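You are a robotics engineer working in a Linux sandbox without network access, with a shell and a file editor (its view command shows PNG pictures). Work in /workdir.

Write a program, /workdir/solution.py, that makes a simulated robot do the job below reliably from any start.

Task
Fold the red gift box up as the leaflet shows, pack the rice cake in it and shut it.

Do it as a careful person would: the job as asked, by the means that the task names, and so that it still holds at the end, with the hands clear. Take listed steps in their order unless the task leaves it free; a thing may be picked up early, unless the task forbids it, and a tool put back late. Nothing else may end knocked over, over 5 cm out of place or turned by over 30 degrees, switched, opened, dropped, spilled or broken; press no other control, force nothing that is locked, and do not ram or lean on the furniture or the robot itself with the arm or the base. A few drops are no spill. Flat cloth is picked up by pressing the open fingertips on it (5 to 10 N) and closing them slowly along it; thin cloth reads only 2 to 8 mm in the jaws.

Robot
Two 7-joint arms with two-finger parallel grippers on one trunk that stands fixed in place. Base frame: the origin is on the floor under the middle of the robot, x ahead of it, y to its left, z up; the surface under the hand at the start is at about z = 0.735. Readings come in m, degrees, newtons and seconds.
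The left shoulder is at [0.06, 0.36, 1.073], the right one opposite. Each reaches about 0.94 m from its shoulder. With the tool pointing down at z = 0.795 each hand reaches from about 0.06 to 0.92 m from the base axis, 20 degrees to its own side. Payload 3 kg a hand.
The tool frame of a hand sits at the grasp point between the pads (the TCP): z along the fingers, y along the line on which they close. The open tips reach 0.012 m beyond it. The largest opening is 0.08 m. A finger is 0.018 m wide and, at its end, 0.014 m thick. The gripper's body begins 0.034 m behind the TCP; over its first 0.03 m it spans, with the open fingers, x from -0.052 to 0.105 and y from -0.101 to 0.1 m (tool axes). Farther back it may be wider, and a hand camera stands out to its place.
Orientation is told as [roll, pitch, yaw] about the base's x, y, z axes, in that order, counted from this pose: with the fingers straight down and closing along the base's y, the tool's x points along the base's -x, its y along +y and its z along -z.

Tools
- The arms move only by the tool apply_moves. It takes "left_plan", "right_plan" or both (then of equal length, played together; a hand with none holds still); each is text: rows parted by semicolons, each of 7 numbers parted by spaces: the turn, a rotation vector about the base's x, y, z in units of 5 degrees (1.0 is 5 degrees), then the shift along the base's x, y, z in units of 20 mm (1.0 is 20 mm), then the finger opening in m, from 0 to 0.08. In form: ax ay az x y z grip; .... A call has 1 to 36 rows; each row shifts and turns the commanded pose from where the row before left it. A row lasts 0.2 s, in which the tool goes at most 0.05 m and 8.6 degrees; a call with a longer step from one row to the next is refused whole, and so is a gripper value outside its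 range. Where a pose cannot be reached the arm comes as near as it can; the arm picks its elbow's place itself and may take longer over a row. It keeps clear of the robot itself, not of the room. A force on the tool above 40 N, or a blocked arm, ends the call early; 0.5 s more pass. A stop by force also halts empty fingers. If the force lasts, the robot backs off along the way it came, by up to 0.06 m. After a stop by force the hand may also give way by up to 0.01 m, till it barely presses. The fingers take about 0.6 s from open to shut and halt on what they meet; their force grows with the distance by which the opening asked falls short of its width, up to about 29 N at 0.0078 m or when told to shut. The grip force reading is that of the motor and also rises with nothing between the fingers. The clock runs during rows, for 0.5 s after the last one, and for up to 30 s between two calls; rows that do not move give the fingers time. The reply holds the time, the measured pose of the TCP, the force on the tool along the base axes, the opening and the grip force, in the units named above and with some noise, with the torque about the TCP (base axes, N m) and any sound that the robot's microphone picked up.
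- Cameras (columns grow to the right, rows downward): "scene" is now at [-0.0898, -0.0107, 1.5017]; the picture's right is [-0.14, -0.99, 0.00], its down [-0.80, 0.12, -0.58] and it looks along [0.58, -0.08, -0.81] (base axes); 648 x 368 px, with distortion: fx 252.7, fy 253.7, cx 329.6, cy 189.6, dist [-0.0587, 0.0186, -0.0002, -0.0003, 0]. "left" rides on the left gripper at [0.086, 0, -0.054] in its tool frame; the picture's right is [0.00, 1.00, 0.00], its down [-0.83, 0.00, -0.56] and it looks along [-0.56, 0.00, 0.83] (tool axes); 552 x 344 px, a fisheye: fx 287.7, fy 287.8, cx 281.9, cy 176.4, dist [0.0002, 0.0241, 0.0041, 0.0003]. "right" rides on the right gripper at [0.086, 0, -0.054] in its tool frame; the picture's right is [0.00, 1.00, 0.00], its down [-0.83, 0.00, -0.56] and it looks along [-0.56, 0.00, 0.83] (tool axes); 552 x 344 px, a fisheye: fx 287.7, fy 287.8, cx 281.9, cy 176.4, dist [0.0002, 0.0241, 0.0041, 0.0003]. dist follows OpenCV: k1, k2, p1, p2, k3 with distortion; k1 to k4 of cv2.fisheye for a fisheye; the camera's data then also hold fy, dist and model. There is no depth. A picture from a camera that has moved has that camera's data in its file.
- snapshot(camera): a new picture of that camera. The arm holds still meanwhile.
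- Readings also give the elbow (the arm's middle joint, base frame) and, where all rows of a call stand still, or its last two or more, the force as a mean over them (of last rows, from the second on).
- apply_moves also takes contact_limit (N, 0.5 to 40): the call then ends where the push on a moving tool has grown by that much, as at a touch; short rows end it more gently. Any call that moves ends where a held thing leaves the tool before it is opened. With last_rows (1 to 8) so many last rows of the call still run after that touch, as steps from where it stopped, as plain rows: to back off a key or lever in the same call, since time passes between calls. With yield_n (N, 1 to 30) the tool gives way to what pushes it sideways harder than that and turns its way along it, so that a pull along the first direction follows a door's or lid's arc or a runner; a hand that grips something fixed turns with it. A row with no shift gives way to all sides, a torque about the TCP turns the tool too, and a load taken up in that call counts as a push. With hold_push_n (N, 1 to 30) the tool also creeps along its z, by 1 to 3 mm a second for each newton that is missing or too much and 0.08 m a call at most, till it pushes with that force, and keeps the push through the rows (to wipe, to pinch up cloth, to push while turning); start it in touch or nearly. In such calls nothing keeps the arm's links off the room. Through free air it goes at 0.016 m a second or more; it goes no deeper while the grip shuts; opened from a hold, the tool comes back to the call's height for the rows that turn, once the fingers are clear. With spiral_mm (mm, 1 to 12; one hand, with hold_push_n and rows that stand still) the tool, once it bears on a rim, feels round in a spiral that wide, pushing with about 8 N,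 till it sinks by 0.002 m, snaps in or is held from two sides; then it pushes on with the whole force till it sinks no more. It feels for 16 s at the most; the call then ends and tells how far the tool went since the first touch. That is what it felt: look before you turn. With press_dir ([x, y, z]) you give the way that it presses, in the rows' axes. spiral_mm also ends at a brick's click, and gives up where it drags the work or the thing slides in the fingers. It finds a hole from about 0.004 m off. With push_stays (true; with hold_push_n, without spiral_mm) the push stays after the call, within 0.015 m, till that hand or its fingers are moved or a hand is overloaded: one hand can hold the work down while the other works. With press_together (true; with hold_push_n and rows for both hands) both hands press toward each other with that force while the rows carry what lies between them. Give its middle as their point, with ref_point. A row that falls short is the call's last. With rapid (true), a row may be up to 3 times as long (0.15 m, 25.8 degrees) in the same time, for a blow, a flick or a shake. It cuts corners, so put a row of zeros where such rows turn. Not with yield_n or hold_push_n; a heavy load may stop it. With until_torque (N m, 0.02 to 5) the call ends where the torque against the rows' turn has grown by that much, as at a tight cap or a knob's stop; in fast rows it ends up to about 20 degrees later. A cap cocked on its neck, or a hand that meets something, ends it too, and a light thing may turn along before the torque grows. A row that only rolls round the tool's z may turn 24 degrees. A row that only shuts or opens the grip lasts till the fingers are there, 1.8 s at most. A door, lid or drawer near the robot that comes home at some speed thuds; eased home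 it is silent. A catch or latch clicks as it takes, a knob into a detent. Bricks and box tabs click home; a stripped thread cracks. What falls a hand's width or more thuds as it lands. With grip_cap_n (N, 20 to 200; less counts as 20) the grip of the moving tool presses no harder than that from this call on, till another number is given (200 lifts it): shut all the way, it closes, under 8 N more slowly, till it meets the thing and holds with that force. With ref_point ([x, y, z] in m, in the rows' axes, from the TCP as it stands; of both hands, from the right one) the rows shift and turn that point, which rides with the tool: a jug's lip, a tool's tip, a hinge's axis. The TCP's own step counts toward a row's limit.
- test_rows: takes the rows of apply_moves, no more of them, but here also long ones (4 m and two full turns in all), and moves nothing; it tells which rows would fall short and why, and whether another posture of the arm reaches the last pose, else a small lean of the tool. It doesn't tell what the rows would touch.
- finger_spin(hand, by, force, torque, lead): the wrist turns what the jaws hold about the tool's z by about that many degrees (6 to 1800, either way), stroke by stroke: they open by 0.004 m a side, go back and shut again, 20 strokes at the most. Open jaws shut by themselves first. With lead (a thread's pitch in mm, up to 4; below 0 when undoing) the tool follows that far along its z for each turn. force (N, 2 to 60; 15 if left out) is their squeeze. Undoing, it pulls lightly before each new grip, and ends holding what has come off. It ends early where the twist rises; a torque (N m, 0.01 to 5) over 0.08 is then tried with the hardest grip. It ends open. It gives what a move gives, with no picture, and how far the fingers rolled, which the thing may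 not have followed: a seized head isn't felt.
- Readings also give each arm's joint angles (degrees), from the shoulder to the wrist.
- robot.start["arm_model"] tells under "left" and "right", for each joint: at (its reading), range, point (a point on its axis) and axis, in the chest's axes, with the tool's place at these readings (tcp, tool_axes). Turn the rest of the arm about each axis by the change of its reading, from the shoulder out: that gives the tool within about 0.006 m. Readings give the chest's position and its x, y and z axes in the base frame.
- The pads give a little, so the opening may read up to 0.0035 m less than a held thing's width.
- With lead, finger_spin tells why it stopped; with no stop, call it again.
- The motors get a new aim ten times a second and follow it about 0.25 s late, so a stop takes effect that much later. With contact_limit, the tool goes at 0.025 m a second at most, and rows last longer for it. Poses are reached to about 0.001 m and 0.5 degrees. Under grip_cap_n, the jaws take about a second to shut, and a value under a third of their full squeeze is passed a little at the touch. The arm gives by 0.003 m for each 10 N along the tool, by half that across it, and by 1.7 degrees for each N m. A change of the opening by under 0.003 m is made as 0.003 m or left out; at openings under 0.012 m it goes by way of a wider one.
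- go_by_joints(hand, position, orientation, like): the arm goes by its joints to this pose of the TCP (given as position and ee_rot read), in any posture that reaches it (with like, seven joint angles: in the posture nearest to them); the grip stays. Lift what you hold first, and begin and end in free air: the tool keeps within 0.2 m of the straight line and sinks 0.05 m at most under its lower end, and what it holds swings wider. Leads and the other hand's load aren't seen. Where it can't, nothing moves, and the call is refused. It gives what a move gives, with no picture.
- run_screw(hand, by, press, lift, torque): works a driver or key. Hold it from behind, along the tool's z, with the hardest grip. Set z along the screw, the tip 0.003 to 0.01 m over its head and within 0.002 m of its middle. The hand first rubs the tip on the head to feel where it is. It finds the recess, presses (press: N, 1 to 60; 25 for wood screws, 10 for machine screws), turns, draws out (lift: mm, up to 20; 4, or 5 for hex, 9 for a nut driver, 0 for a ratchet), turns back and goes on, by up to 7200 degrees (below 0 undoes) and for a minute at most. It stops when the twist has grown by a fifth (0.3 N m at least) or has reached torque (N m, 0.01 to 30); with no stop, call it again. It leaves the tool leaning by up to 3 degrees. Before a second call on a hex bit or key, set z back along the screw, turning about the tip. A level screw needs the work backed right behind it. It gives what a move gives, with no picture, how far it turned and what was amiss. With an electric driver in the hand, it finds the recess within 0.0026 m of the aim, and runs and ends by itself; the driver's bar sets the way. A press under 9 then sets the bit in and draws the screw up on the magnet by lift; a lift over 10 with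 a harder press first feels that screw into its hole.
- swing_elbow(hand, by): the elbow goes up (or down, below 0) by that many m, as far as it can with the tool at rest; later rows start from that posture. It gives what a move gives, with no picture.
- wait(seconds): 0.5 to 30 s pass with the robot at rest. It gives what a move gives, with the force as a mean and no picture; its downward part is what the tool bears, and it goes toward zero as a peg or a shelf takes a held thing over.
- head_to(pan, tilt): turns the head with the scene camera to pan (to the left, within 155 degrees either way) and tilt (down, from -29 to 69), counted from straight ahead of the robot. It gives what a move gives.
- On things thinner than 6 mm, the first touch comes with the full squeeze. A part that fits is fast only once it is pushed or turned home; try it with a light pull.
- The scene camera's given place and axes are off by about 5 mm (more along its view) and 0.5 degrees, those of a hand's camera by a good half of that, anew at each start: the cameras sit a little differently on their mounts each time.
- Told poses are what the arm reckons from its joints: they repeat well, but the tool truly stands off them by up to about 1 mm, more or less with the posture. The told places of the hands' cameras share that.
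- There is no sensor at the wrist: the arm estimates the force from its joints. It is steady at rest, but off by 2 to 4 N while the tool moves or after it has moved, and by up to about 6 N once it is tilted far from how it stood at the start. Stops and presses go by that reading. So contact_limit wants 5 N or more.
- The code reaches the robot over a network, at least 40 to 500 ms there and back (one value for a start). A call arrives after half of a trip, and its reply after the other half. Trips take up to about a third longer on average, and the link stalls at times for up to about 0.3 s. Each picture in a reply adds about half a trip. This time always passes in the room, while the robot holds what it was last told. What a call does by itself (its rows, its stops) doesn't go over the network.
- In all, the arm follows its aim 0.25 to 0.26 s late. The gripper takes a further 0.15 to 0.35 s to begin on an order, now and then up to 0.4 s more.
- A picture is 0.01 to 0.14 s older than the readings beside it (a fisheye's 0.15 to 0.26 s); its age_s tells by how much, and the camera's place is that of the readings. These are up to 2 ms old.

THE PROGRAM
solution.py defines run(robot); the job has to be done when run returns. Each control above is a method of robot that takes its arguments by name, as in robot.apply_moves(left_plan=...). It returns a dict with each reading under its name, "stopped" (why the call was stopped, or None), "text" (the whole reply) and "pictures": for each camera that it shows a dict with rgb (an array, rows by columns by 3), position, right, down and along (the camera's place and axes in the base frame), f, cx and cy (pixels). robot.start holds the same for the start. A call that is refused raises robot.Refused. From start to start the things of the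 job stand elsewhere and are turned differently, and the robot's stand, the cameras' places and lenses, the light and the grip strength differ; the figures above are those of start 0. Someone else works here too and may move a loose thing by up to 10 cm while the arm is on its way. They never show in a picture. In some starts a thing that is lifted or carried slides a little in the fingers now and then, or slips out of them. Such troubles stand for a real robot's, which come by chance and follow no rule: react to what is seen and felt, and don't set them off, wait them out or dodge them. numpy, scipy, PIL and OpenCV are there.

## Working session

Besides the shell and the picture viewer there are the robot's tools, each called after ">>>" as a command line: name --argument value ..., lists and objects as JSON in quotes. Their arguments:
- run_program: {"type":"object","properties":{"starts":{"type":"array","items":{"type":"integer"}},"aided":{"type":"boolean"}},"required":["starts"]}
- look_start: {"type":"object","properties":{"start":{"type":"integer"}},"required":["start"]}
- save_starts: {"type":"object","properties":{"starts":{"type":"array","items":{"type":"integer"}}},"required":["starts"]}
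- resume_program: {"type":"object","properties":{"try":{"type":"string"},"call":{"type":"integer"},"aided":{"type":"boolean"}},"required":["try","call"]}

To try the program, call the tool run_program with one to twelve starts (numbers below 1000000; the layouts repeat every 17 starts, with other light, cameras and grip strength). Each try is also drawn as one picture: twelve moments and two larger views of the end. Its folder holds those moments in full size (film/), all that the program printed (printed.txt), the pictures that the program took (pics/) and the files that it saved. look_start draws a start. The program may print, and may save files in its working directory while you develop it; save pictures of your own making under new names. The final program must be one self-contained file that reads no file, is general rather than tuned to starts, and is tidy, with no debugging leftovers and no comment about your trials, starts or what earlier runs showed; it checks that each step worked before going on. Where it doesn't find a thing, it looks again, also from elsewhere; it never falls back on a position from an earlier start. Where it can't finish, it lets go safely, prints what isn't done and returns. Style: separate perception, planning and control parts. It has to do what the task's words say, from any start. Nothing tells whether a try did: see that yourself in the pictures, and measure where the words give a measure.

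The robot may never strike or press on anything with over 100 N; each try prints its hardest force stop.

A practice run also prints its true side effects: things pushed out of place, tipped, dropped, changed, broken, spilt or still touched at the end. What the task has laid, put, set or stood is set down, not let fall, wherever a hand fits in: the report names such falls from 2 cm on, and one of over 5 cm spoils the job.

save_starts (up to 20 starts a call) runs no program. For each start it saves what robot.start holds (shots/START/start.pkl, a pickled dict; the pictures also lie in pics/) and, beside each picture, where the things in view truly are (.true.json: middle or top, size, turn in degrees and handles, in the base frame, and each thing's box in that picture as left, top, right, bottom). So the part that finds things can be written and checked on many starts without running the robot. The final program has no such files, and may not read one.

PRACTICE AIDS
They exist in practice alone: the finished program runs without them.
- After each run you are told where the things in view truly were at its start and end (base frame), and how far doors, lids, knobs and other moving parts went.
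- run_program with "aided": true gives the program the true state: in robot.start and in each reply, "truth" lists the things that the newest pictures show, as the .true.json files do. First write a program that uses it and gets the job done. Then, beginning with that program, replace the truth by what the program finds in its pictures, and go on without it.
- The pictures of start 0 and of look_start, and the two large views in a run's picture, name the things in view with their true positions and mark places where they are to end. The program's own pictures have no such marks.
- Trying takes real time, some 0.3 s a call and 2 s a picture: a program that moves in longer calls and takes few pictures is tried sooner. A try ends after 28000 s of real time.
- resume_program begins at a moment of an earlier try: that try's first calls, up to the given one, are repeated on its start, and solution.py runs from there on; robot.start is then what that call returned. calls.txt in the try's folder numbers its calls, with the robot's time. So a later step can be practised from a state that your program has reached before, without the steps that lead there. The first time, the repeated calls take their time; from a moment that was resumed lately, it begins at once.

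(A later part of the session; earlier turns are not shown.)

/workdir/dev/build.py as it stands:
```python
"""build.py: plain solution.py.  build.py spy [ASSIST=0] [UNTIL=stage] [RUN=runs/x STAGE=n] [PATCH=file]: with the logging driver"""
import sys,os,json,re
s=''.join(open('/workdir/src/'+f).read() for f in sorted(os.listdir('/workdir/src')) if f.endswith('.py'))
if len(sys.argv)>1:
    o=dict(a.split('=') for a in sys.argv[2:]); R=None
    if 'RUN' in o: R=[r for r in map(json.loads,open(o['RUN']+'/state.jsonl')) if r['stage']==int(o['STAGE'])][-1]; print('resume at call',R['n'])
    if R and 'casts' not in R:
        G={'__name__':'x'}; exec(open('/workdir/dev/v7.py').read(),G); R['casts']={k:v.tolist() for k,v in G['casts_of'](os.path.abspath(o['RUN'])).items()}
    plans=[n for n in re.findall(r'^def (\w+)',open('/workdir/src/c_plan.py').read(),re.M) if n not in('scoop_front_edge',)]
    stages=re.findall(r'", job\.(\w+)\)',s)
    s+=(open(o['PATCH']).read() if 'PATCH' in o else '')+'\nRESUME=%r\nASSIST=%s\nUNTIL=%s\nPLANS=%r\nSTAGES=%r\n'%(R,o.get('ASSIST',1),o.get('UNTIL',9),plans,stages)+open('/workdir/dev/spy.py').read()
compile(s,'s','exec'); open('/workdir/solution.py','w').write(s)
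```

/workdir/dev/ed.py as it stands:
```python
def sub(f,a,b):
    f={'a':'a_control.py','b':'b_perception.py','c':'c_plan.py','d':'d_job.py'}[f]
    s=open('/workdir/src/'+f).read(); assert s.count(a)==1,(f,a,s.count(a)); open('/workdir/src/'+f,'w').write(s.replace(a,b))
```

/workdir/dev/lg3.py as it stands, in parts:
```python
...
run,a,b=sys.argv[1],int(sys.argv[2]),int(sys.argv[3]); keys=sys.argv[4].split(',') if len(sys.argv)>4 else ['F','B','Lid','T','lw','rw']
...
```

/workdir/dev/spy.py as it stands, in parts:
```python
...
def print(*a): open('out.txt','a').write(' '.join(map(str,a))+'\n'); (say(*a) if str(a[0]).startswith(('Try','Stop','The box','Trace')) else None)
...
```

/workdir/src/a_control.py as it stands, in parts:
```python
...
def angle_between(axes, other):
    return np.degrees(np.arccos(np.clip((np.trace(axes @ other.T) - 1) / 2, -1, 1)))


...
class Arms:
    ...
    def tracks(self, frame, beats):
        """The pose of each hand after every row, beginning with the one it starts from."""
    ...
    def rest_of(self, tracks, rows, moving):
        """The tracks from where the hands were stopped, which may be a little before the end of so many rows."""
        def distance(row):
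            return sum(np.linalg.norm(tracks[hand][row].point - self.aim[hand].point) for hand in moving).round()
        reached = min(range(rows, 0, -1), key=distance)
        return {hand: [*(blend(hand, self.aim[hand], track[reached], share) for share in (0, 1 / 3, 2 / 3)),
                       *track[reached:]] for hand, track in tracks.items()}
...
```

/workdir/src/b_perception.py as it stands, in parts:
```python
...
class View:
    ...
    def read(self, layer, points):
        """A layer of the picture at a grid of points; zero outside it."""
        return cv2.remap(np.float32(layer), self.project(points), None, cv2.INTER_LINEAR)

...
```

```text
truly, at the start (base frame, m): red gift box middle [0.431, -0.131, 0.745], turned -91.0 degrees; rice cake middle [0.556, 0.11, 0.765], turned 127.0 degrees; red gift box inside top [0.435, -0.131, 0.747], turned -91.0 degrees; red gift box right inner wall middle [0.428, -0.324, 0.745], turned to -0.0 degrees (shut 90.0, open 0.0); red gift box right lid wing middle [0.579, -0.242, 0.745], turned to 0.0 degrees (shut 90.0, open 0.0); red gift box right back ear middle [0.504, -0.247, 0.745], turned to 0.0 degrees (shut 90.0, open 0.0); red gift box right wall top middle [0.429, -0.292, 0.745], turned to -0.0 degrees (shut 90.0, open 0.0); red gift box right outer wall middle [0.429, -0.259, 0.745], turned to 0.0 degrees (shut 90.0, open 0.0); red gift box left inner wall middle [0.435, 0.062, 0.745], turned to -0.0 degrees (shut 90.0, open 0.0); red gift box left wall top middle [0.434, 0.03, 0.745], turned to -0.0 degrees (shut 90.0, open 0.0); red gift box left back ear middle [0.508, -0.017, 0.745], turned to 0.0 degrees (shut 90.0, open 0.0); red gift box left lid wing middle [0.583, -0.025, 0.745], turned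 to 0.0 degrees (shut 90.0, open 0.0); red gift box left outer wall middle [0.434, -0.003, 0.745], turned to 0.0 degrees (shut 90.0, open 0.0); red gift box right front ear middle [0.355, -0.245, 0.745], turned to -0.0 degrees (shut 90.0, open 0.0); red gift box lid middle [0.582, -0.134, 0.745], turned to -0.0 degrees (shut 90.0, open 0.0); red gift box back wall middle [0.507, -0.132, 0.745], turned to -0.0 degrees (shut 90.0, open 0.0)
truly, at the end (base frame, m): red gift box left wall top middle [0.484, -0.119, 0.805], turned to 82.5 degrees (shut 90.0, open 0.0); red gift box right wall top middle [0.462, -0.308, 0.805], turned to 83.3 degrees (shut 90.0, open 0.0); red gift box left outer wall middle [0.485, -0.115, 0.775], turned to 89.6 degrees (shut 90.0, open 0.0); red gift box right outer wall middle [0.462, -0.311, 0.775], turned to 89.6 degrees (shut 90.0, open 0.0); red gift box left inner wall middle [0.484, -0.123, 0.777], turned to 96.7 degrees (shut 90.0, open 0.0); red gift box right inner wall middle [0.462, -0.304, 0.777], turned to 96.0 degrees (shut 90.0, open 0.0); gift box work board middle [0.617, -0.134, 0.739], turned -91.0 degrees; red gift box lid middle [0.474, -0.213, 0.803], turned to 91.5 degrees (shut 90.0, open 0.0); red gift box front wall middle [0.427, -0.208, 0.775], turned to 89.6 degrees (shut 90.0, open 0.0); gift box leaflet middle [0.795, -0.137, 0.877], turned -91.0 degrees
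truly, parts that move: red gift box right inner wall turns from 90 (shut) to 0 (open) degrees: -0 at the start, -0 to 110.1 on the way, 96 at the end; red gift box right lid wing turns from 90 (shut) to 0 (open) degrees: 0 at the start, -0.6 to 107.4 on the way, 88.9 at the end; red gift box right back ear turns from 90 (shut) to 0 (open) degrees: 0 at the start, -0.1 to 89.8 on the way, 89.4 at the end; red gift box right wall top turns from 90 (shut) to 0 (open) degrees: -0 at the start, -0 to 92.2 on the way, 83.3 at the end; red gift box right outer wall turns from 90 (shut) to 0 (open) degrees: 0 at the start, 0 to 90.4 on the way, 89.6 at the end; red gift box left inner wall turns from 90 (shut) to 0 (open) degrees: -0 at the start, -0 to 109.9 on the way, 96.7 at the end; red gift box left wall top turns from 90 (shut) to 0 (open) degrees: -0 at the start, -0.3 to 98.1 on the way, 82.5 at the end; red gift box left back ear turns from 90 (shut) to 0 (open) degrees: 0 at the start, 0 to 90.7 on the way, 89.4 at the end
The box is folded, packed and shut.

start 724: the program ran to its end; ended at 460 s after 256 calls; force stops 0; side effects: none; picture: runs/098_start724/film.png
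truly, at the start (base frame, m): red gift box middle [0.385, -0.126, 0.745], turned -89.0 degrees; rice cake middle [0.511, 0.109, 0.765], turned -166.0 degrees; red gift box inside top [0.389, -0.126, 0.747], turned -89.0 degrees; red gift box right lid wing middle [0.538, -0.231, 0.745], turned to 0.0 degrees (shut 90.0, open 0.0); red gift box right back ear middle [0.462, -0.239, 0.745], turned to 0.0 degrees (shut 90.0, open 0.0); red gift box right inner wall middle [0.39, -0.319, 0.745], turned to -0.0 degrees (shut 90.0, open 0.0); red gift box right wall top middle [0.389, -0.287, 0.745], turned to -0.0 degrees (shut 90.0, open 0.0); red gift box right outer wall middle [0.388, -0.254, 0.745], turned to 0.0 degrees (shut 90.0, open 0.0); red gift box lid middle [0.535, -0.122, 0.745], turned to -0.0 degrees (shut 90.0, open 0.0); gift box work board middle [0.57, -0.122, 0.739], turned -89.0 degrees; red gift box tuck flap middle [0.606, -0.121, 0.745], turned to -0.0 degrees (shut 90.0, open 0.0); gift box leaflet middle [0.748, -0.117, 0.877], turned -89.0 degrees; red gift box back wall middle [0.461, -0.124, 0.745], turned to -0.0 degrees (shut 90.0, open 0.0); red gift box right front ear middle [0.313, -0.243, 0.745], turned to -0.0 degrees (shut 90.0, open 0.0); red gift box left lid wing middle [0.532, -0.014, 0.745], turned to 0.0 degrees (shut 90.0, open 0.0); red gift box front wall middle [0.309, -0.128, 0.745], turned to 0.0 degrees (shut 90.0, open 0.0)
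truly, at the end (base frame, m): red gift box right wall top middle [0.472, -0.291, 0.805], turned to 84.9 degrees (shut 90.0, open 0.0); red gift box left wall top middle [0.47, -0.1, 0.805], turned to 83.8 degrees (shut 90.0, open 0.0); red gift box right outer wall middle [0.472, -0.294, 0.775], turned to 89.5 degrees (shut 90.0, open 0.0); red gift box left outer wall middle [0.47, -0.097, 0.775], turned to 89.6 degrees (shut 90.0, open 0.0); red gift box right inner wall middle [0.472, -0.287, 0.776], turned to 94.3 degrees (shut 90.0, open 0.0); red gift box left inner wall middle [0.47, -0.104, 0.776], turned to 95.4 degrees (shut 90.0, open 0.0); gift box work board middle [0.57, -0.122, 0.739], turned -89.0 degrees; red gift box lid middle [0.472, -0.196, 0.803], turned to 91.5 degrees (shut 90.0, open 0.0); red gift box front wall middle [0.424, -0.196, 0.775], turned to 89.5 degrees (shut 90.0, open 0.0); gift box leaflet middle [0.749, -0.117, 0.877], turned -89.0 degrees
truly, parts that move: red gift box right lid wing turns from 90 (shut) to 0 (open) degrees: 0 at the start, -0.4 to 110.9 on the way, 88.9 at the end; red gift box right back ear turns from 90 (shut) to 0 (open) degrees: 0 at the start, -0.1 to 89.8 on the way, 89.4 at the end; red gift box right inner wall turns from 90 (shut) to 0 (open) degrees: -0 at the start, -0.2 to 110.5 on the way, 94.3 at the end; red gift box right wall top turns from 90 (shut) to 0 (open) degrees: -0 at the start, -0 to 92.2 on the way, 84.9 at the end; red gift box right outer wall turns from 90 (shut) to 0 (open) degrees: 0 at the start, 0 to 90.4 on the way, 89.5 at the end; red gift box lid turns from 90 (shut) to 0 (open) degrees: -0 at the start, -51.5 to 91.5 on the way, 91.5 at the end; red gift box tuck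 flap turns from 90 (shut) to 0 (open) degrees: -0 at the start, -1.5 to 125.1 on the way, 88 at the end; red gift box back wall turns from 90 (shut) to 0 (open) degrees: -0 at the start, -0 to 98.3 on the way, 89.6 at the end
Trying to fold the right double wall: it has not worked yet.
The box is folded, packed and shut.

start 725: the program ran to its end; ended at 497 s after 272 calls; force stops 1, the hardest at 40 N; side effects: none; picture: runs/098_start725/film.png
truly, at the start (base frame, m): red gift box middle [0.421, -0.139, 0.745], turned -89.0 degrees; rice cake middle [0.598, 0.118, 0.765], turned 64.0 degrees; red gift box inside top [0.425, -0.139, 0.747], turned -89.0 degrees; red gift box left inner wall middle [0.418, 0.054, 0.745], turned to -0.0 degrees (shut 90.0, open 0.0); red gift box left wall top middle [0.419, 0.022, 0.745], turned to -0.0 degrees (shut 90.0, open 0.0); red gift box right inner wall middle [0.423, -0.332, 0.745], turned to -0.0 degrees (shut 90.0, open 0.0); red gift box right lid wing middle [0.572, -0.245, 0.745], turned to 0.0 degrees (shut 90.0, open 0.0); red gift box right back ear middle [0.497, -0.253, 0.745], turned to 0.0 degrees (shut 90.0, open 0.0); red gift box left back ear middle [0.494, -0.023, 0.745], turned to 0.0 degrees (shut 90.0, open 0.0); red gift box right wall top middle [0.423, -0.3, 0.745], turned to -0.0 degrees (shut 90.0, open 0.0); red gift box left outer wall middle [0.419, -0.011, 0.745], turned to 0.0 degrees (shut 90.0, open 0.0); red gift box left lid wing middle [0.569, -0.029, 0.745], turned to 0.0 degrees (shut 90.0, open 0.0); red gift box right outer wall middle [0.422, -0.267, 0.745], turned to 0.0 degrees (shut 90.0, open 0.0); red gift box left front ear middle [0.345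, -0.025, 0.745], turned to -0.0 degrees (shut 90.0, open 0.0); red gift box right front ear middle [0.348, -0.255, 0.745], turned to -0.0 degrees (shut 90.0, open 0.0); red gift box lid middle [0.571, -0.137, 0.745], turned to -0.0 degrees (shut 90.0, open 0.0)
truly, at the end (base frame, m): red gift box right wall top middle [0.458, -0.23, 0.805], turned to 82.6 degrees (shut 90.0, open 0.0); red gift box left wall top middle [0.466, -0.039, 0.804], turned to 89.0 degrees (shut 90.0, open 0.0); red gift box left outer wall middle [0.466, -0.036, 0.775], turned to 89.5 degrees (shut 90.0, open 0.0); red gift box right outer wall middle [0.458, -0.233, 0.775], turned to 89.6 degrees (shut 90.0, open 0.0); red gift box right inner wall middle [0.459, -0.226, 0.777], turned to 96.7 degrees (shut 90.0, open 0.0); red gift box left inner wall middle [0.466, -0.043, 0.776], turned to 90.3 degrees (shut 90.0, open 0.0); red gift box lid middle [0.463, -0.135, 0.802], turned to 91.5 degrees (shut 90.0, open 0.0); red gift box front wall middle [0.416, -0.133, 0.775], turned to 89.5 degrees (shut 90.0, open 0.0); gift box work board middle [0.606, -0.137, 0.739], turned -89.0 degrees; gift box leaflet middle [0.785, -0.134, 0.877], turned -89.0 degrees
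truly, parts that move: red gift box left inner wall turns from 90 (shut) to 0 (open) degrees: -0 at the start, -0 to 109.3 on the way, 90.3 at the end; red gift box left wall top turns from 90 (shut) to 0 (open) degrees: -0 at the start, -0.2 to 98.1 on the way, 89 at the end; red gift box right inner wall turns from 90 (shut) to 0 (open) degrees: -0 at the start, -0.2 to 108.4 on the way, 96.7 at the end; red gift box right lid wing turns from 90 (shut) to 0 (open) degrees: 0 at the start, -0.7 to 104.3 on the way, 89 at the end; red gift box right back ear turns from 90 (shut) to 0 (open) degrees: 0 at the start, -0.2 to 89.8 on the way, 89.4 at the end; red gift box left back ear turns from 90 (shut) to 0 (open) degrees: 0 at the start, 0 to 90.3 on the way, 89.4 at the end; red gift box right wall top turns from 90 (shut) to 0 (open) degrees: -0 at the start, -0 to 92.2 on the way, 82.6 at the end; red gift box left outer wall turns from 90 (shut) to 0 (open) degrees: 0 at the start, 0 to 90.5 on the way, 89.5 at the end
Trying to fold the right double wall: it has not worked yet.
Trying to guide the wings into the box: it has not worked yet.
Trying to guide the wings into the box: it has not worked yet.
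The box is folded, packed and shut.
```

```bash
cd /workdir; for s in 714 715 716 717 718 719 720 721 722 723 724 725; do echo "== $s"; grep -E "take_wings|hold_wall_top|take_ridge|bear_down~ t=[4-9]" runs/098_start$s/out.txt | sed -e 's/cake\[[^]]*\] y[-0-9]* t[0-9]*//' -e 's/take_ridge+lower_lid+tuck_in+press_lid/TUCK/' -e 's/take_wings+wings_in+crease_lid/WINGS/' -e 's/STOP stopped in row \([0-9]*\) (left hand): the held thing left the tool; the commanded pose is now the measured one/H\1/g' | cut -c1-200; done
```

```text
== 714
224 WINGS t=414 d[-13.  -4.] y-1 t0 | B=91 Lid=33 lw=87 rw=87  | l[ 2.  0. -0.] g34.7/0 r[1. 1. 3.] g35.0/0 
228 hold_wall_top~ t=420 d[3. 0.] y2 t0 | Lid=41  | l[ 1.  1. -1.] g34.7/0 r[-2. -1. 22.] g40.0/1 
235 TUCK~ t=440 d[ 1. -2.] y-0 t0 | Lid=90 T=90 lw=89 rw=89  | l[1. 1. 0.] g31.1/0 r[ 1. -1. 21.] g39.8/0 HOP H12
== 715
222 WINGS t=472 d[-4.  1.] y-0 t0 | Lid=33 lw=87 rw=87  | l[ 1.  0. -1.] g34.7/0 r[ 2. -1. -1.] g34.9/0 
226 hold_wall_top~ t=480 d[4. 0.] y2 t0 | Lid=41  | l[ 0.  1. -0.] g34.7/0 r[-2. -2. 24.] g40.1/1 
230 bear_down~ t=483 d[ 1. -0.] y1 t0 |  | l[ 0.  1. -0.] g34.7/0 r[-2. -1. 22.] g40.1/1 
233 TUCK~ t=501 d[ 1. -0.] y1 t0 | Lid=92 T=88 lw=89 rw=89 | l[ 1. -0. -0.] g31.2/0 r[ 3. -3. 18.] g39.4/0 H13
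== 716
236 WINGS t=440 d[-13.  16.] y2 t0 | Lid=15  | l[-3. -0. -3.] g34.5/0 r[ 3. -2. -1.] g34.8/0 
241 WINGS t=452 d[-2.  0.] y-0 t0 | F=90 Lid=34 T=63 lw=87 rw=87  | l[ 0.  0. -2.] g34.5/0 r[ 1. -2. -1.] g34.8/0 
245 hold_wall_top~ t=458 d[4. 0.] y1 t0 | Lid=41  | l[-0.  1. -4.] g34.5/0 r[-1. -4. 20.] g39.8/0 
251 TUCK~ t=476 d[ 1. -1.] y0 t0 | Lid=92 T=88  | l[-1. -1. -3.] g31.0/0 r[ 1. -2. 21.] g39.8/0 H13
== 717
228 WINGS t=506 d[-8.  2.] y-0 t0 | Lid=34 lw=87 rw=87  | l[ 2.  1. -2.] g34.6/0 r[ 1.  0. -0.] g35.0/0 HOP
232 hold_wall_top~ t=514 d[2. 1.] y1 t0 | Lid=41  | l[ 1.  1. -1.] g34.6/0 r[-2. -2. 21.] g39.9/1 
238 TUCK~ t=535 d[ 1. -1.] y-0 t0 | Lid=90 T=89 rw=89  | l[ 1.  1. -1.] g30.4/0 r[-0. -1. 21.] g39.9/0 H12
== 718
227 WINGS t=434 d[-0. -0.] y0 t0 | B=91 Lid=34 lw=87 rw=87  | l[ 1. -0.  0.] g34.0/0 r[-1.  2. -1.] g35.0/0 HOP
231 hold_wall_top~ t=442 d[5. 1.] y2 t0 | Lid=41  | l[1. 1. 1.] g34.0/0 r[-1.  1. 15.] g39.8/0 
235 bear_down~ t=444 d[ 1. -1.] y1 t0 |  | l[1. 0. 1.] g34.0/0 r[-4.  0. 19.] g40.1/1 
238 TUCK~ t=461 d[ 1. -1.] y-0 t0 | Lid=90 T=89  | l[0. 0. 1.] g30.6/0 r[ 2. -0. 18.] g39.8/0 H11
== 719
225 WINGS t=446 d[ 0. -9.] y-1 t0 | B=91 Lid=33 lw=87 rw=87  | l[0. 1. 0.] g35.6/0 r[-0.  1. -0.] g34.8/0 HOP
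229 hold_wall_top~ t=453 d[5. 1.] y1 t0 | Lid=42 rw=89  | l[-1.  1.  1.] g35.6/0 r[-2. -3. 20.] g40.0/1 
234 TUCK~ t=467 d[ 1. -1.] y-0 t0 | Lid=81 T=98 | l[-0.  1.  2.] g31.2/0 r[-0.  0.  4.] g39.8/0 H12 TROUBLE row 1 steps farther than a row can; nothing moved
== 720
220 WINGS t=398 d[-11.   2.] y-1 t0 | B=91 Lid=32 lw=86 rw=86  | l[1. 3. 2.] g34.7/0 r[-1. -0. -1.] g34.8/0 HOP
224 hold_wall_top~ t=405 d[4. 2.] y2 t0 | Lid=41  | l[-0.  3.  4.] g34.7/0 r[-4. -2. 19.] g39.9/0 
230 TUCK~ t=423 d[ 2. -0.] y1 t0 | Lid=91 T=89 lw=89 rw=89  | l[2. 1. 2.] g31.1/0 r[ 1. -1. 16.] g39.6/0 H11
== 721
65 bear_down~ t=90 d[ 0. -1.] y-0 t0 |  | l[-2.  5. 18.] g75.9/0 r[ 1. -1.  1.] g23.8/0 
68 bear_down~ t=99 d[ 1. -2.] y1 t0 |  | l[-3.  9. 21.] g76.2/0 r[-0. -1.  0.] g23.8/0 
249 WINGS t=477 d[-11.   2.] y-0 t0 | Lid=33 lw=86 rw=87  | l[-1. -2. -2.] g34.6/0 r[ 0. -1. -1.] g34.9/0 
253 hold_wall_top~ t=484 d[2. 1.] y2 t0 | Lid=41  | l[-1. -3. -1.] g34.6/0 r[-2. -2. 18.] g39.9/0 
259 TUCK~ t=503 d[1. 0.] y1 t0 | Lid=90 T=89 lw=89 rw=89 ro=90  | l[-0. -1. -2.] g31.1/0 r[-1. -2. 16.] g39.9/0 H12
== 722
217 WINGS t=420 d[-0. -7.] y1 t0 | B=91 Lid=34 lw=87 rw=87  | l[-1. -2.  1.] g34.8/0 r[ 1. -1.  0.] g34.8/0 HOP
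221 hold_wall_top~ t=427 d[5. 1.] y1 t0 | Lid=41  | l[-2. -2.  2.] g34.8/0 r[-2. -2. 16.] g39.9/1 
225 bear_down~ t=429 d[ 1. -1.] y0 t0 |  | l[-2. -2.  2.] g34.8/0 r[-2. -3. 17.] g40.2/1 
228 TUCK~ t=446 d[ 2. -1.] y0 t0 | Lid=91 T=89 lw=89  | l[-2. -1.  0.] g29.7/0 r[ 2. -2. 19.] g39.9/0 H9
== 723
223 WINGS t=410 d[-0. -4.] y-0 t0 | B=91 Lid=35 T=60 lw=87 rw=87  | l[-0.  0. -1.] g34.7/0 r[-0.  2.  0.] g34.7/0 HOP
227 hold_wall_top~ t=416 d[4. 0.] y2 t0 | F=90 Lid=41  | l[-2.  1. -2.] g34.7/0 r[-4. -2. 19.] g39.9/0 
233 TUCK~ t=434 d[ 2. -1.] y0 t0 | Lid=91 T=89  | l[-1. -1. -2.] g31.0/0 r[-3. -2. 19.] g39.9/0 H11
== 724
229 WINGS t=418 d[-7.  6.] y0 t0 | B=91 Lid=33 lw=87 rw=87  | l[ 0. -1. -1.] g34.4/0 r[-2. -1.  1.] g34.8/0 HOP
233 hold_wall_top~ t=425 d[ 4. -0.] y2 t0 | Lid=41  | l[ 1. -0. -1.] g34.4/0 r[-4. -1. 19.] g40.0/1 
239 TUCK~ t=443 d[ 0. -1.] y1 t0 | Lid=90 T=89 lw=89 rw=89  | l[ 1.  0. -1.] g31.2/0 r[ 0. -1. 18.] g39.6/0 H12
== 725
235 WINGS t=434 d[-13.  20.] y-3 t0 | Lid=16 rw=76  | l[ 2. -1. -1.] g35.0/0 r[ 0. -3. -0.] g35.0/0 
240 WINGS t=445 d[-6. 16.] y0 t0 | Lid=22 lw=82 rw=82  | l[ 1. -1. -2.] g35.0/0 r[-3. -1.  2.] g35.0/0 
245 WINGS t=456 d[-3.  0.] y-0 t0 | Lid=34 lw=87 rw=87  | l[ 1. -1. -2.] g35.0/0 r[-2. -1. -1.] g35.0/0 
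249 hold_wall_top~ t=462 d[1. 0.] y2 t0 | Lid=41  | l[-0.  1. -1.] g35.0/0 r[-3. -0. 22.] g39.9/0 
255 TUCK~ t=480 d[-1. -1.] y1 t0 | Lid=92 T=88  | l[ 1.  0. -2.] g29.7/0 r[-2. -4. 19.] g39.9/0 H5
```

```bash
cd /workdir && tail -22 runs/098_start719/out.txt | cut -c1-420; grep -n "limit" runs/098_start725/out.txt | cut -c1-300; for s in 714 715 716 717 718 719 720 721 722 723 724 725; do echo "== $s $(grep -E "held|inside" runs/098_start$s/out.txt | grep -v STOP | tr -s ' ' | tr '\n' ';')"; done
```

```text
218 park t=424 d[-0. -0.] y0 t0 |  cake[-167.  -29.   25.] y89 t96 | l[-2.  1.  4.] g9.6/41 r[-1. -1.  1.] g39.8/0 
219 leave_side~ t=428 d[-0. -0.] y0 t0 |  | l[-1. -1.  2.] g40.4/0 r[-2.  0. -0.] g39.8/0 
    look 222 1.0s guess[ 0.  0. -0.] got[-0.  1.  0.]  
225 take_wings+wings_in+crease_lid t=446 d[ 0. -9.] y-1 t0 | B=91 Lid=33 lw=87 rw=87 cake[-167.  -38.   25.] y88 t96 | l[0. 1. 0.] g35.6/0 r[-0.  1. -0.] g34.8/0 HOP
    look 228 1.3s guess[-4.  9.  1.] got[-1.  1.  1.]  
229 hold_wall_top~ t=453 d[5. 1.] y1 t0 | Lid=42 rw=89 cake[-163.  -36.   25.] y90 t96 | l[-1.  1.  1.] g35.6/0 r[-2. -3. 20.] g40.0/1 
    look 232 0.4s guess[-3. -1. -1.] got[-1.  2.  0.]  
234 take_ridge+lower_lid+tuck_in+press_lid~ t=467 d[ 1. -1.] y-0 t0 | Lid=81 T=98 | l[-0.  1.  2.] g31.2/0 r[-0.  0.  4.] g39.8/0 STOP stopped in row 12 (left hand): the held thing left the tool; the commanded pose is now the measured one TROUBLE row 1 steps farther than a row can; nothing moved
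235 ~ t=468 d[ 1. -1.] y1 t0 |  | l[0. 0. 2.] g31.2/0 r[-5.  3. 22.] g39.8/0 
Trying to shut the lid: row 1 steps farther than a row can; nothing moved.
236 draw_back t=469 d[ 1. -1.] y1 t0 |  | l[2. 1. 1.] g31.2/0 r[-5.  2. 22.] g39.8/0 
    look 239 0.9s guess[-1.  1. -1.] got[-0.  1. -1.] Lid-9 T-33 
240 park t=473 d[ 0. -1.] y1 t0 |  | l[ 0. -1.  1.] g31.2/0 r[-1. -2.  0.] g39.8/0 
241 park~ t=475 d[ 0. -1.] y1 t0 |  | l[ 2. -0.  0.] g40.2/0 r[-2.  1.  1.] g39.8/0 
    look 244 0.9s guess[-0.  1. -1.] got[-0.  0. -0.] Lid+8 T-12 
    down True
248 press_lid_home~ t=485 d[ 0. -0.] y0 t0 | Lid=92 T=88 lw=89 | l[ 0. -1.  1.] g0.0/31 r[ 1. -0.  0.] g39.8/0 
249 park t=486 d[ 0. -0.] y0 t0 |  | l[-1. -1.  1.] g0.0/31 r[-2.  1.  1.] g39.8/0 
250 park~ t=489 d[ 0. -0.] y0 t0 |  | l[ 0. -1. -0.] g40.0/0 r[-2. -1. -1.] g39.8/0 
    look 253 0.9s guess[-0.  0. -0.] got[-0. -0. -0.]  
    down True
The box is folded, packed and shut.
86:153 ~ t=279 d[-0.  0.] y-0 t0 | Lid=-2 lt=73 li=107 | l[ 2.  3. 11.] g9.5/17 r[-1. -8.  3.] g2.8/43 STOP stopped in row 3 (left hand): the force on the tool passed its limit at 40 N (the readings are from after the 
== 714  held score 7885 [ 0. -2. 3.]; held 186 [ 452. -262. 841.] t112 err [-0. -1. 2. -4.] ; inside True [11. 0. 25.] ;
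== 715  held score 7593 [-5. 0. 0.]; held 185 [ 456. -162. 838.] t14 err [-6. -0. 2. -2.] ; inside True [11. 1. 23.] ;
== 716  held score 7925 [-2. -2. 3.]; held 198 [ 440. -166. 840.] t108 err [-1. -2. 2. -2.] ; inside True [12. -1. 25.] ;
== 717  held score 8428 [ 0. -0. 2.]; held 189 [ 432. -173. 841.] t112 err [ 0. -1. 1. -0.] ; inside True [ 6. 7. 25.] ;
== 718  held score 8753 [0. 0. 2.]; held 188 [ 452. -203. 841.] t113 err [-1. -1. 1. 1.] ; inside True [11. 2. 25.] ;
== 719  held score 7671 [2. 1. 3.]; held 186 [ 459. -162. 841.] t114 err [ 2. 1. 2. -4.] ; inside True [ 9. 1. 25.] ;
== 720  held score 8415 [4. 1. 2.]; held 181 [ 465. -209. 840.] t109 err [ 1. -0. 2. -1.] ; inside True [11. 2. 25.] ;
== 721  held score 7724 [ 0. -2. 3.]; held 210 [537. -47. 841.] t112 err [-0. -3. 2. -3.] ; inside True [10. 0. 25.] ;
== 722  held score 8805 [ 0. -2. 1.]; held 178 [ 463. -200. 840.] t15 err [-2. -2. 0. -2.] ; inside True [10. 0. 23.] ;
== 723  held score 8422 [-4. -1. 2.]; held 185 [ 457. -208. 841.] t108 err [-4. -1. 1. -3.] ; inside True [12. 0. 25.] ;
== 724  held score 7589 [-2. 2. 2.]; held 190 [ 461. -203. 841.] t98 err [-4. 1. 1. -3.] ; inside True [ 7. 1. 25.] ;
== 725  held score 7738 [ 0. -1. 4.]; held 198 [ 464. -169. 841.] t113 err [-2. -1. 2. -0.] ; inside True [13. -1. 25.] ;
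```

```bash
cd /workdir && python3 - <<'E'
import json
for r in map(json.loads,open('runs/098_start719/log.jsonl')):
    if r['n'] in(233,234,235):
        a=r['args']; print(r['n'],r['call'],{k:(len(v.split(';')),v[:150]) for k,v in a.items()}); print('  ',r['stopped'],r['left_position'],r['left_ee_rot'],r['right_position'],r['right_ee_rot'],r['left_force'],r['right_force']); print(r['text'][:700])
E
cat dev/lg3.py; for s in 716 725; do grep -B9 -A1 "take_wings" runs/098_start$s/out.txt | sed -e 's/cake\[[^]]*\] y[-0-9]* t[0-9]*//' | cut -c1-200; done
```

```text
233 apply_moves {'left_plan': (36, '0.02271 -1.07174 -1.15926 -0.22999 -0.35265 0.05765 0.05600;0.06691 -1.05534 -1.17271 -0.22999 -0.35265 0.05765 0.05600;0.11142 -1.03839 -1.18429 -0.2')}
   None [0.4597, -0.1686, 0.8417] [28.5, -13.3, -97.3] [0.4611, -0.2691, 0.8175] [0.5, -22.0, 88.4] [-4.3, -0.5, 3.3] [-1.3, -2.6, 20.2]
time_s: 463.3
left_position: [0.4597, -0.1686, 0.8417]
left_ee_rot: [28.5, -13.3, -97.3]
left_force: [-4.3, -0.5, 3.3]
left_ft_torque: [0.14, -0.16, 0.37]
left_finger_gap: 0.0442
left_grip_force: 0.7
left_joint angles: [3.1, 50.6, 53.7, 111.4, -99.1, 39.5, 25.9]
left_elbow: [0.3309, 0.279, 1.236]
right_position: [0.4611, -0.2691, 0.8175]
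right_ee_rot: [0.5, -22.0, 88.4]
right_force: [-1.3, -2.6, 20.2]
right_ft_torque: [0.21, 0.3, 0.01]
right_finger_gap: 0.0402
right_grip_force: 1.0
right_joint angles: [-75.6, 44.1, 65.5, 150.8, -53.1, 22.9, -52.2]
right_elbow: [0.1937, -0.578, 1.276]
left joints allow a turn about the tool's z of: [230.0, -90.0]
chest position: [-0.0005, 0.0001, 1.073]
chest
234 apply_moves {'left_plan': (34, '0.00000 0.00000 0.00000 -0.13025 -0.00011 -0.12221 0.04400;0.00000 0.00000 0.00000 -0.13641 -0.00011 -0.14341 0.03100;0.00000 0.00000 0.00000 -0.13641')}
   stopped in row 12 (left hand): the held thing left the tool; the commanded pose is now the measured one [0.4477, -0.1681, 0.8291] [-3.5, -15.0, -89.3] [0.461, -0.2688, 0.8179] [0.6, -22.0, 88.4] [-0.2, 0.6, 1.9] [-0.4, 0.0, 4.3]
time_s: 466.7
left_position: [0.4477, -0.1681, 0.8291]
left_ee_rot: [-3.5, -15.0, -89.3]
left_force: [-0.2, 0.6, 1.9]
left_ft_torque: [-0.01, -0.21, 0.16]
left_finger_gap: 0.0312
left_grip_force: 0.1
left_joint angles: [-5.8, 65.3, 64.1, 105.7, -65.2, 45.5, -3.8]
left_elbow: [0.3678, 0.3161, 1.172]
right_position: [0.461, -0.2688, 0.8179]
right_ee_rot: [0.6, -22.0, 88.4]
right_force: [-0.4, 0.0, 4.3]
right_ft_torque: [-0.15, -0.01, 0.02]
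right_finger_gap: 0.0398
right_grip_force: 0.2
right_joint angles: [-75.7, 44.1, 65.8, 150.9, -53.0, 23.1, -52.3]
right_elbow: [0.1929, -0.5781, 1.276]
left joints allow a turn about the tool's z of: [210.0, -190.0]
chest position: [-0.0001, -0.0, 1.073]
che
235 apply_moves {'right_plan': (1, '-0.00266 -0.11123 0.04655 0.00906 -0.08113 -0.30140 0.04000')}
   None [0.4472, -0.1682, 0.8293] [-3.5, -15.1, -89.3] [0.461, -0.2691, 0.8175] [0.4, -22.3, 88.5] [0.4, 0.1, 1.5] [-5.4, 2.5, 22.3]
time_s: 467.9
left_position: [0.4472, -0.1682, 0.8293]
left_ee_rot: [-3.5, -15.1, -89.3]
left_force: [0.4, 0.1, 1.5]
left_ft_torque: [-0.02, -0.23, 0.11]
left_finger_gap: 0.0312
left_grip_force: 0.2
left_joint angles: [-5.8, 65.4, 64.1, 105.7, -65.2, 45.4, -3.9]
left_elbow: [0.3678, 0.3161, 1.172]
right_position: [0.461, -0.2691, 0.8175]
right_ee_rot: [0.4, -22.3, 88.5]
right_force: [-5.4, 2.5, 22.3]
right_ft_torque: [0.05, 0.28, -0.15]
right_finger_gap: 0.0398
right_grip_force: 0.3
right_joint angles: [-75.7, 44.3, 65.5, 150.9, -53.0, 22.8, -52.6]
right_elbow: [0.193, -0.5789, 1.275]
right joints allow a turn about the tool's z of: [240.0, -170.0]
chest position: [-0.0005, 0.0001, 1.073]
ch
"""lg3.py run n0 n1: per-call truth and hand poses in the true box frame"""
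exec(open('/workdir/dev/off.py').read()); exec(open('/workdir/dev/data.py').read())
run,a,b=sys.argv[1],int(sys.argv[2]),int(sys.argv[3]); keys=sys.argv[4].split(',') if len(sys.argv)>4 else ['F','B','Lid','T','lw','rw']
th={}; f0=None
for r in map(json.loads,open(run+'/log.jsonl')):
    for t in r.get('truth',[]): th[t['name']]=t
    if a<=r['n']<=b and r['call']!='snapshot':
        B=truth_box(th); f0=f0 or B.frame
        H=' '.join('%s%s g%.1f/%.0f f%s'%(h[0],B.frame.from_base(np.array(r[h+'_position'])*1000),r[h+'_finger_gap']*1000,r[h+'_grip_force'],np.array(r[h+'_force'])@B.frame.axes) for h in HANDS)
        print(r['n'],r['call'][:5],'d%s y%.1f'%(f0.from_base(B.frame.origin)[:2],B.frame.yaw-f0.yaw),' '.join('%s=%.0f'%(k,B.angles[LONG[k]]) for k in keys),H,(r.get('stopped') or '')[:40])
    look 217 1.0s guess[ 1. -2.  0.] got[ 2. -2.  0.]  
219 take_side_wall t=403 d[-1.  1.] y1 t0 |   | l[-3.  3. -1.] g9.5/35 r[ 3. -2. -1.] g2.9/35 HOP
220 let_go_lid~ t=405 d[-0.  1.] y1 t0 | Lid=-10 | l[-3. -0. -1.] g9.7/36 r[ 0. -0. -0.] g39.8/0 
    look 223 1.1s guess[ 0. -1. -1.] got[ 0. -1. -1.]  
226 fold_wing t=418 d[-0.  1.] y1 t0 | Lid=-17 rw=71  | l[-1.  3. -2.] g9.7/35 r[ 1. -0.  0.] g59.8/0 HOP
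    look 229 1.3s guess[ 0. -1. -1.] got[-0. -1. -1.]  
230 park t=421 d[0. 1.] y1 t0 |   | l[-1.  0. -2.] g9.7/35 r[-1. -1. -1.] g39.8/0 
231 leave_side~ t=426 d[0. 1.] y1 t0 |  | l[-2. -1. -2.] g39.6/0 r[ 0. -0.  0.] g39.8/0 
    look 234 1.0s guess[-0. -1. -1.] got[ 0. -1. -1.]  
236 take_wings+wings_in+crease_lid t=440 d[-13.  16.] y2 t0 | Lid=15  | l[-3. -0. -3.] g34.5/0 r[ 3. -2. -1.] g34.8/0 
    look 239 1.1s guess[  8. -16.  -2.] got[ 1. -1.  0.] Lid+5 rw+16 
Trying to guide the wings into the box: it has not worked yet.
241 take_wings+wings_in+crease_lid t=452 d[-2.  0.] y-0 t0 | F=90 Lid=34 T=63 lw=87 rw=87  | l[ 0.  0. -2.] g34.5/0 r[ 1. -2. -1.] g34.8/0 
    look 244 1.2s guess[-2. -0.  0.] got[-1.  0. -0.]  
    look 217 1.1s guess[-0. -1.  0.] got[ 1. -1. -0.]  
219 take_side_wall t=397 d[-1.  0.] y0 t0 |   | l[-0. -0.  0.] g9.5/43 r[-1. -6. -1.] g2.8/43 HOP
220 let_go_lid~ t=399 d[-1.  0.] y0 t0 | Lid=-10  | l[ 0. -1.  1.] g9.5/44 r[-1. -3.  0.] g39.9/0 
    look 223 1.0s guess[ 1. -0. -0.] got[ 1. -0. -1.]  
225 fold_wing t=411 d[-1.  0.] y1 t0 | Lid=-18 rw=71 | l[ 1. -0.  1.] g9.5/43 r[ 0. -5. -0.] g59.8/0 
    look 228 1.2s guess[ 1. -0. -1.] got[ 1. -0. -1.]  
229 park t=414 d[-1.  0.] y1 t0 |  | l[-0. -2.  1.] g9.5/42 r[-0. -1.  0.] g39.9/0 
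230 leave_side~ t=418 d[-1.  0.] y1 t0 | lt=89 | l[ 0. -2. -2.] g40.6/0 r[ 1. -2.  1.] g39.9/0 
    look 233 1.1s guess[ 1. -0. -1.] got[ 1. -1. -0.]  
235 take_wings+wings_in+crease_lid t=434 d[-13.  20.] y-3 t0 | Lid=16 rw=76  | l[ 2. -1. -1.] g35.0/0 r[ 0. -3. -0.] g35.0/0 
    look 238 1.5s guess[ 10. -20.   3.] got[ 2. -2.  1.]  
Trying to guide the wings into the box: it has not worked yet.
240 take_wings+wings_in+crease_lid t=445 d[-6. 16.] y0 t0 | Lid=22 lw=82 rw=82  | l[ 1. -1. -2.] g35.0/0 r[-3. -1.  2.] g35.0/0 
    look 243 1.1s guess[  2. -16.  -0.] got[ 3. -1.  0.]  
Trying to guide the wings into the box: it has not worked yet.
245 take_wings+wings_in+crease_lid t=456 d[-3.  0.] y-0 t0 | Lid=34 lw=87 rw=87  | l[ 1. -1. -2.] g35.0/0 r[-2. -1. -1.] g35.0/0 
    look 248 1.3s guess[-1. -0.  0.] got[ 2. -0.  0.]  
```

```bash
cd /workdir && python3 - <<'E'
exec(open('/workdir/dev/ed.py').read())
sub('a','''        def distance(row):
            return sum(np.linalg.norm(tracks[hand][row].point - self.aim[hand].point) for hand in moving).round()
''','''        def distance(row):
            pairs = [(tracks[hand][row], self.aim[hand]) for hand in moving]
            return sum(np.linalg.norm(a.point - b.point) + angle_between(a.axes, b.axes) for a, b in pairs).round()
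''')
E
cat dev/p_slow.py; python3 dev/lg3.py runs/098_start725 229 246; python3 - <<'E'
import json
for r in map(json.loads,open('/workdir/runs/098_start725/log.jsonl')):
    if r['n'] in(234,235,239,240):
        a=r['args']; print(r['n'],r['call'],{k:len(v.split(';')) for k,v in a.items()},r['time_s'],r['left_joint angles'],r['right_joint angles'])
E
python3 dev/build.py spy ASSIST=0 RUN=runs/098_start725 STAGE=8 PATCH=dev/p_slow.py
```

```text
send0 = Arms.send
def send(s, tracks, options):
    global CALL_ROWS
    CALL_ROWS = 36
    k = len(tracks['left']) - 1 - 36
    send0(s, {h: t[:k + 1] for h, t in tracks.items()}, options)
    CALL_ROWS = 3
    send0(s, {h: t[k:] for h, t in tracks.items()}, options)
Arms.send = send
Job.shut_lid = lambda s: s.guide_wings()
229 apply d[0. 0.] y0.0 F=90 B=90 Lid=-18 T=65 lw=75 rw=71 l[-24.  95.  54.] g9.5/42 f[-0. -2.  1.] r[  -2. -246.  189.] g39.9/0 f[-0. -1.  0.] 
230 apply d[0. 0.] y0.0 F=90 B=90 Lid=-18 T=65 lw=75 rw=71 l[  3. 244. 189.] g40.6/0 f[ 0. -2. -2.] r[  -2. -245.  189.] g39.9/0 f[ 1. -2.  1.] 
234 apply d[-6.  2.] y0.0 F=90 B=91 Lid=10 T=65 lw=114 rw=104 l[ 32.  76. 131.] g35.7/0 f[ 1. -2. -1.] r[ 31. -81. 132.] g35.0/0 f[-1. -2.  0.] 
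235 apply d[-12.  20.] y-3.0 F=90 B=91 Lid=16 T=65 lw=77 rw=76 l[ 34. 114. 163.] g35.0/0 f[ 3. -1. -2.] r[  46. -150.  163.] g35.0/0 f[ 0. -3. -0.] 
239 apply d[-15.  33.] y-2.0 F=90 B=91 Lid=49 T=65 lw=88 rw=88 l[ 2. 88. 98.] g35.0/0 f[-1. -1. -1.] r[  -1. -118.   99.] g35.0/0 f[-2. -2. -1.] 
240 apply d[-15.  33.] y-2.0 F=90 B=91 Lid=22 T=65 lw=82 rw=82 l[ 34. 118. 164.] g35.0/0 f[ 1. -1. -2.] r[  31. -149.  165.] g35.0/0 f[-3. -1.  2.] 
244 apply d[-16.  32.] y-2.0 F=90 B=91 Lid=41 T=64 lw=88 rw=88 l[  4. 102. 106.] g35.0/0 f[ 0. -1. -2.] r[   4. -103.  107.] g35.0/0 f[-1. -3.  0.] 
245 apply d[-16.  32.] y-2.0 F=90 B=91 Lid=34 T=64 lw=87 rw=87 l[ 30. 132. 164.] g35.0/0 f[ 1. -1. -2.] r[  31. -133.  165.] g35.0/0 f[-2. -1. -1.] 
234 apply_moves {'left_plan': 36, 'right_plan': 36} 427.6 [-23.7, 73.2, 72.3, 105.1, -34.6, 52.2, 95.0] [-52.9, 27.5, 56.2, 132.0, 12.8, 56.4, 40.7]
235 apply_moves {'left_plan': 27, 'right_plan': 27} 433.5 [-35.3, 59.8, 73.4, 122.4, -47.3, 35.7, 96.5] [-83.7, 14.5, 82.0, 144.8, 23.9, 41.9, 19.2]
239 apply_moves {'left_plan': 36, 'right_plan': 36} 443.3 [-29.6, 60.9, 64.7, 125.4, -52.7, 27.3, 98.5] [-69.9, 24.5, 72.9, 154.1, 18.0, 22.8, 26.8]
240 apply_moves {'left_plan': 5, 'right_plan': 5} 444.9 [-38.6, 60.1, 74.7, 124.5, -46.7, 37.2, 93.1] [-91.7, 19.7, 91.4, 149.0, 17.9, 37.0, 27.2]
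resume at call 233
```

>>> resume_program --try "098_start725" --call 233 --aided true

```text
start 725: the program ran to its end; ended at 441 s after 17 calls; force stops 1, the hardest at 40 N; side effects: none; picture: runs/099_start725/film.png
truly, at the start (base frame, m): red gift box middle [0.421, -0.139, 0.745], turned -89.0 degrees; rice cake middle [0.598, 0.118, 0.765], turned 64.0 degrees; red gift box inside top [0.425, -0.139, 0.747], turned -89.0 degrees; red gift box left inner wall middle [0.418, 0.054, 0.745], turned to -0.0 degrees (shut 90.0, open 0.0); red gift box left wall top middle [0.419, 0.022, 0.745], turned to -0.0 degrees (shut 90.0, open 0.0); red gift box right inner wall middle [0.423, -0.332, 0.745], turned to -0.0 degrees (shut 90.0, open 0.0); red gift box right lid wing middle [0.572, -0.245, 0.745], turned to 0.0 degrees (shut 90.0, open 0.0); red gift box right back ear middle [0.497, -0.253, 0.745], turned to 0.0 degrees (shut 90.0, open 0.0); red gift box left back ear middle [0.494, -0.023, 0.745], turned to 0.0 degrees (shut 90.0, open 0.0); red gift box right wall top middle [0.423, -0.3, 0.745], turned to -0.0 degrees (shut 90.0, open 0.0); red gift box left outer wall middle [0.419, -0.011, 0.745], turned to 0.0 degrees (shut 90.0, open 0.0); red gift box left lid wing middle [0.569, -0.029, 0.745], turned to 0.0 degrees (shut 90.0, open 0.0); red gift box right outer wall middle [0.422, -0.267, 0.745], turned to 0.0 degrees (shut 90.0, open 0.0); red gift box left front ear middle [0.345, -0.025, 0.745], turned to -0.0 degrees (shut 90.0, open 0.0); red gift box right front ear middle [0.348, -0.255, 0.745], turned to -0.0 degrees (shut 90.0, open 0.0); red gift box lid middle [0.571, -0.137, 0.745], turned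 to -0.0 degrees (shut 90.0, open 0.0)
truly, at the end (base frame, m): red gift box middle [0.466, -0.166, 0.745], turned -93.0 degrees; rice cake middle [0.478, -0.167, 0.769], turned 88.0 degrees; red gift box inside top [0.47, -0.166, 0.747], turned -93.0 degrees; red gift box left lid wing middle [0.471, -0.078, 0.827], turned to 87.3 degrees (shut 90.0, open 0.0); red gift box right lid wing middle [0.464, -0.253, 0.827], turned to 87.4 degrees (shut 90.0, open 0.0); red gift box left wall top middle [0.47, -0.07, 0.804], turned to 89.0 degrees (shut 90.0, open 0.0); red gift box right wall top middle [0.462, -0.261, 0.805], turned to 82.5 degrees (shut 90.0, open 0.0); red gift box left outer wall middle [0.47, -0.067, 0.775], turned to 89.5 degrees (shut 90.0, open 0.0); red gift box right outer wall middle [0.462, -0.264, 0.775], turned to 89.6 degrees (shut 90.0, open 0.0); red gift box right inner wall middle [0.462, -0.257, 0.777], turned to 96.7 degrees (shut 90.0, open 0.0); red gift box lid middle [0.484, -0.166, 0.84], turned to 35.6 degrees (shut 90.0, open 0.0); red gift box tuck flap middle [0.432, -0.164, 0.872], turned to 62.9 degrees (shut 90.0, open 0.0); red gift box back wall middle [0.512, -0.168, 0.775], turned to 91.3 degrees (shut 90.0, open 0.0); red gift box front wall middle [0.419, -0.163, 0.775], turned to 89.6 degrees (shut 90.0, open 0.0); gift box work board middle [0.606, -0.137, 0.739], turned -89.0 degrees; gift box leaflet middle [0.784, -0.135, 0.877], turned -89.0 degrees
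truly, parts that move: red gift box left inner wall turns from 90 (shut) to 0 (open) degrees: -0 at the start, -0 to 109.3 on the way, 90.3 at the end; red gift box left wall top turns from 90 (shut) to 0 (open) degrees: -0 at the start, -0.2 to 98.1 on the way, 89 at the end; red gift box right inner wall turns from 90 (shut) to 0 (open) degrees: -0 at the start, -0.2 to 108.4 on the way, 96.7 at the end; red gift box right lid wing turns from 90 (shut) to 0 (open) degrees: 0 at the start, -0.7 to 106.3 on the way, 87.4 at the end; red gift box right back ear turns from 90 (shut) to 0 (open) degrees: 0 at the start, -0.2 to 89.8 on the way, 89.4 at the end; red gift box left back ear turns from 90 (shut) to 0 (open) degrees: 0 at the start, 0 to 90.3 on the way, 89.4 at the end; red gift box right wall top turns from 90 (shut) to 0 (open) degrees: -0 at the start, -0 to 92.2 on the way, 82.5 at the end; red gift box left outer wall turns from 90 (shut) to 0 (open) degrees: 0 at the start, 0 to 90.5 on the way, 89.5 at the end
The box is folded, packed and shut.
```

```bash
cd /workdir && ls runs | tail -3 && python3 dev/lg3.py runs/099_start725 233 260 Lid,lw,rw,B; grep -n "def distance" -A3 src/a_control.py
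```

```text
098_start724
098_start725
099_start725
234 swing d[0. 0.] y0.0 Lid=0 lw=75 rw=71 B=0 l[  3. 244. 188.] g40.6/0 f[ 0. -1. -1.] r[  -2. -245.  189.] g39.9/0 f[ 0. -2.  1.] 
235 apply d[-0.  1.] y0.0 Lid=-16 lw=95 rw=88 B=90 l[ 68.  83. 139.] g35.3/0 f[ 1.  2. -3.] r[ 67. -88. 138.] g35.0/0 f[-1. -4.  1.] 
236 apply d[-0.  1.] y0.0 Lid=-10 lw=113 rw=106 B=90 l[ 59.  76. 139.] g35.0/0 f[-1.  1. -2.] r[ 58. -80. 138.] g35.0/1 f[-1. -2. -2.] 
237 apply d[-3.  1.] y0.0 Lid=0 lw=114 rw=104 B=90 l[ 45.  76. 138.] g35.0/0 f[ 1. -0. -1.] r[ 45. -81. 136.] g35.0/0 f[-0. -2.  1.] 
238 apply d[-6.  2.] y-1.0 Lid=11 lw=114 rw=104 B=90 l[ 31.  76. 132.] g35.0/0 f[ 3.  1. -0.] r[ 33. -80. 130.] g35.0/0 f[-1. -3.  2.] 
239 apply d[-7.  2.] y-1.0 Lid=24 lw=116 rw=104 B=90 l[ 16.  76. 122.] g35.0/1 f[2. 1. 0.] r[ 19. -81. 121.] g35.0/1 f[-2. -4.  0.] 
240 apply d[-7.  2.] y-1.0 Lid=38 lw=117 rw=104 B=90 l[  5.  75. 110.] g35.0/1 f[2. 1. 2.] r[  7. -81. 109.] g35.0/0 f[-2. -3.  1.] 
241 apply d[-7.  2.] y-1.0 Lid=55 lw=119 rw=106 B=90 l[-4. 76. 94.] g35.3/1 f[-0. -0.  2.] r[ -1. -81.  94.] g35.0/1 f[-2. -5.  2.] 
242 apply d[-7.  2.] y-1.0 Lid=61 lw=93 rw=88 B=90 l[-6. 86. 89.] g35.0/1 f[ 1. -2.  0.] r[ -3. -91.  87.] g35.0/0 f[-1. -3.  1.] 
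243 apply d[-8.  2.] y-1.0 Lid=69 lw=88 rw=88 B=90 l[-7. 99. 83.] g35.3/0 f[ 2. -2.  1.] r[  -5. -104.   82.] g35.0/1 f[ 0. -1.  3.] 
244 apply d[-8.  2.] y-1.0 Lid=83 lw=89 rw=89 B=90 l[-10. 100.  74.] g35.3/1 f[ 2. -0.  5.] r[  -9. -105.   72.] g35.0/0 f[-1. -2.  1.] 
245 apply d[-8.  2.] y-1.0 Lid=58 lw=88 rw=88 B=90 l[ -3. 101.  91.] g35.0/0 f[ 2. -1. -0.] r[  -1. -105.   90.] g35.0/0 f[-1. -2. -0.] 
246 apply d[-8.  2.] y-1.0 Lid=36 lw=87 rw=87 B=90 l[ 16. 101. 112.] g35.0/0 f[ 1.  1. -1.] r[  18. -105.  112.] g35.0/0 f[-1. -3. -1.] 
247 apply d[-8.  2.] y-1.0 Lid=36 lw=87 rw=87 B=90 l[ 34. 131. 164.] g35.0/0 f[ 2. -1. -0.] r[  37. -135.  163.] g35.0/0 f[ 1. -3.  2.] 
360:        def distance(row):
361-            pairs = [(tracks[hand][row], self.aim[hand]) for hand in moving]
362-            return sum(np.linalg.norm(a.point - b.point) + angle_between(a.axes, b.axes) for a, b in pairs).round()
363-        reached = min(range(rows, 0, -1), key=distance)
```

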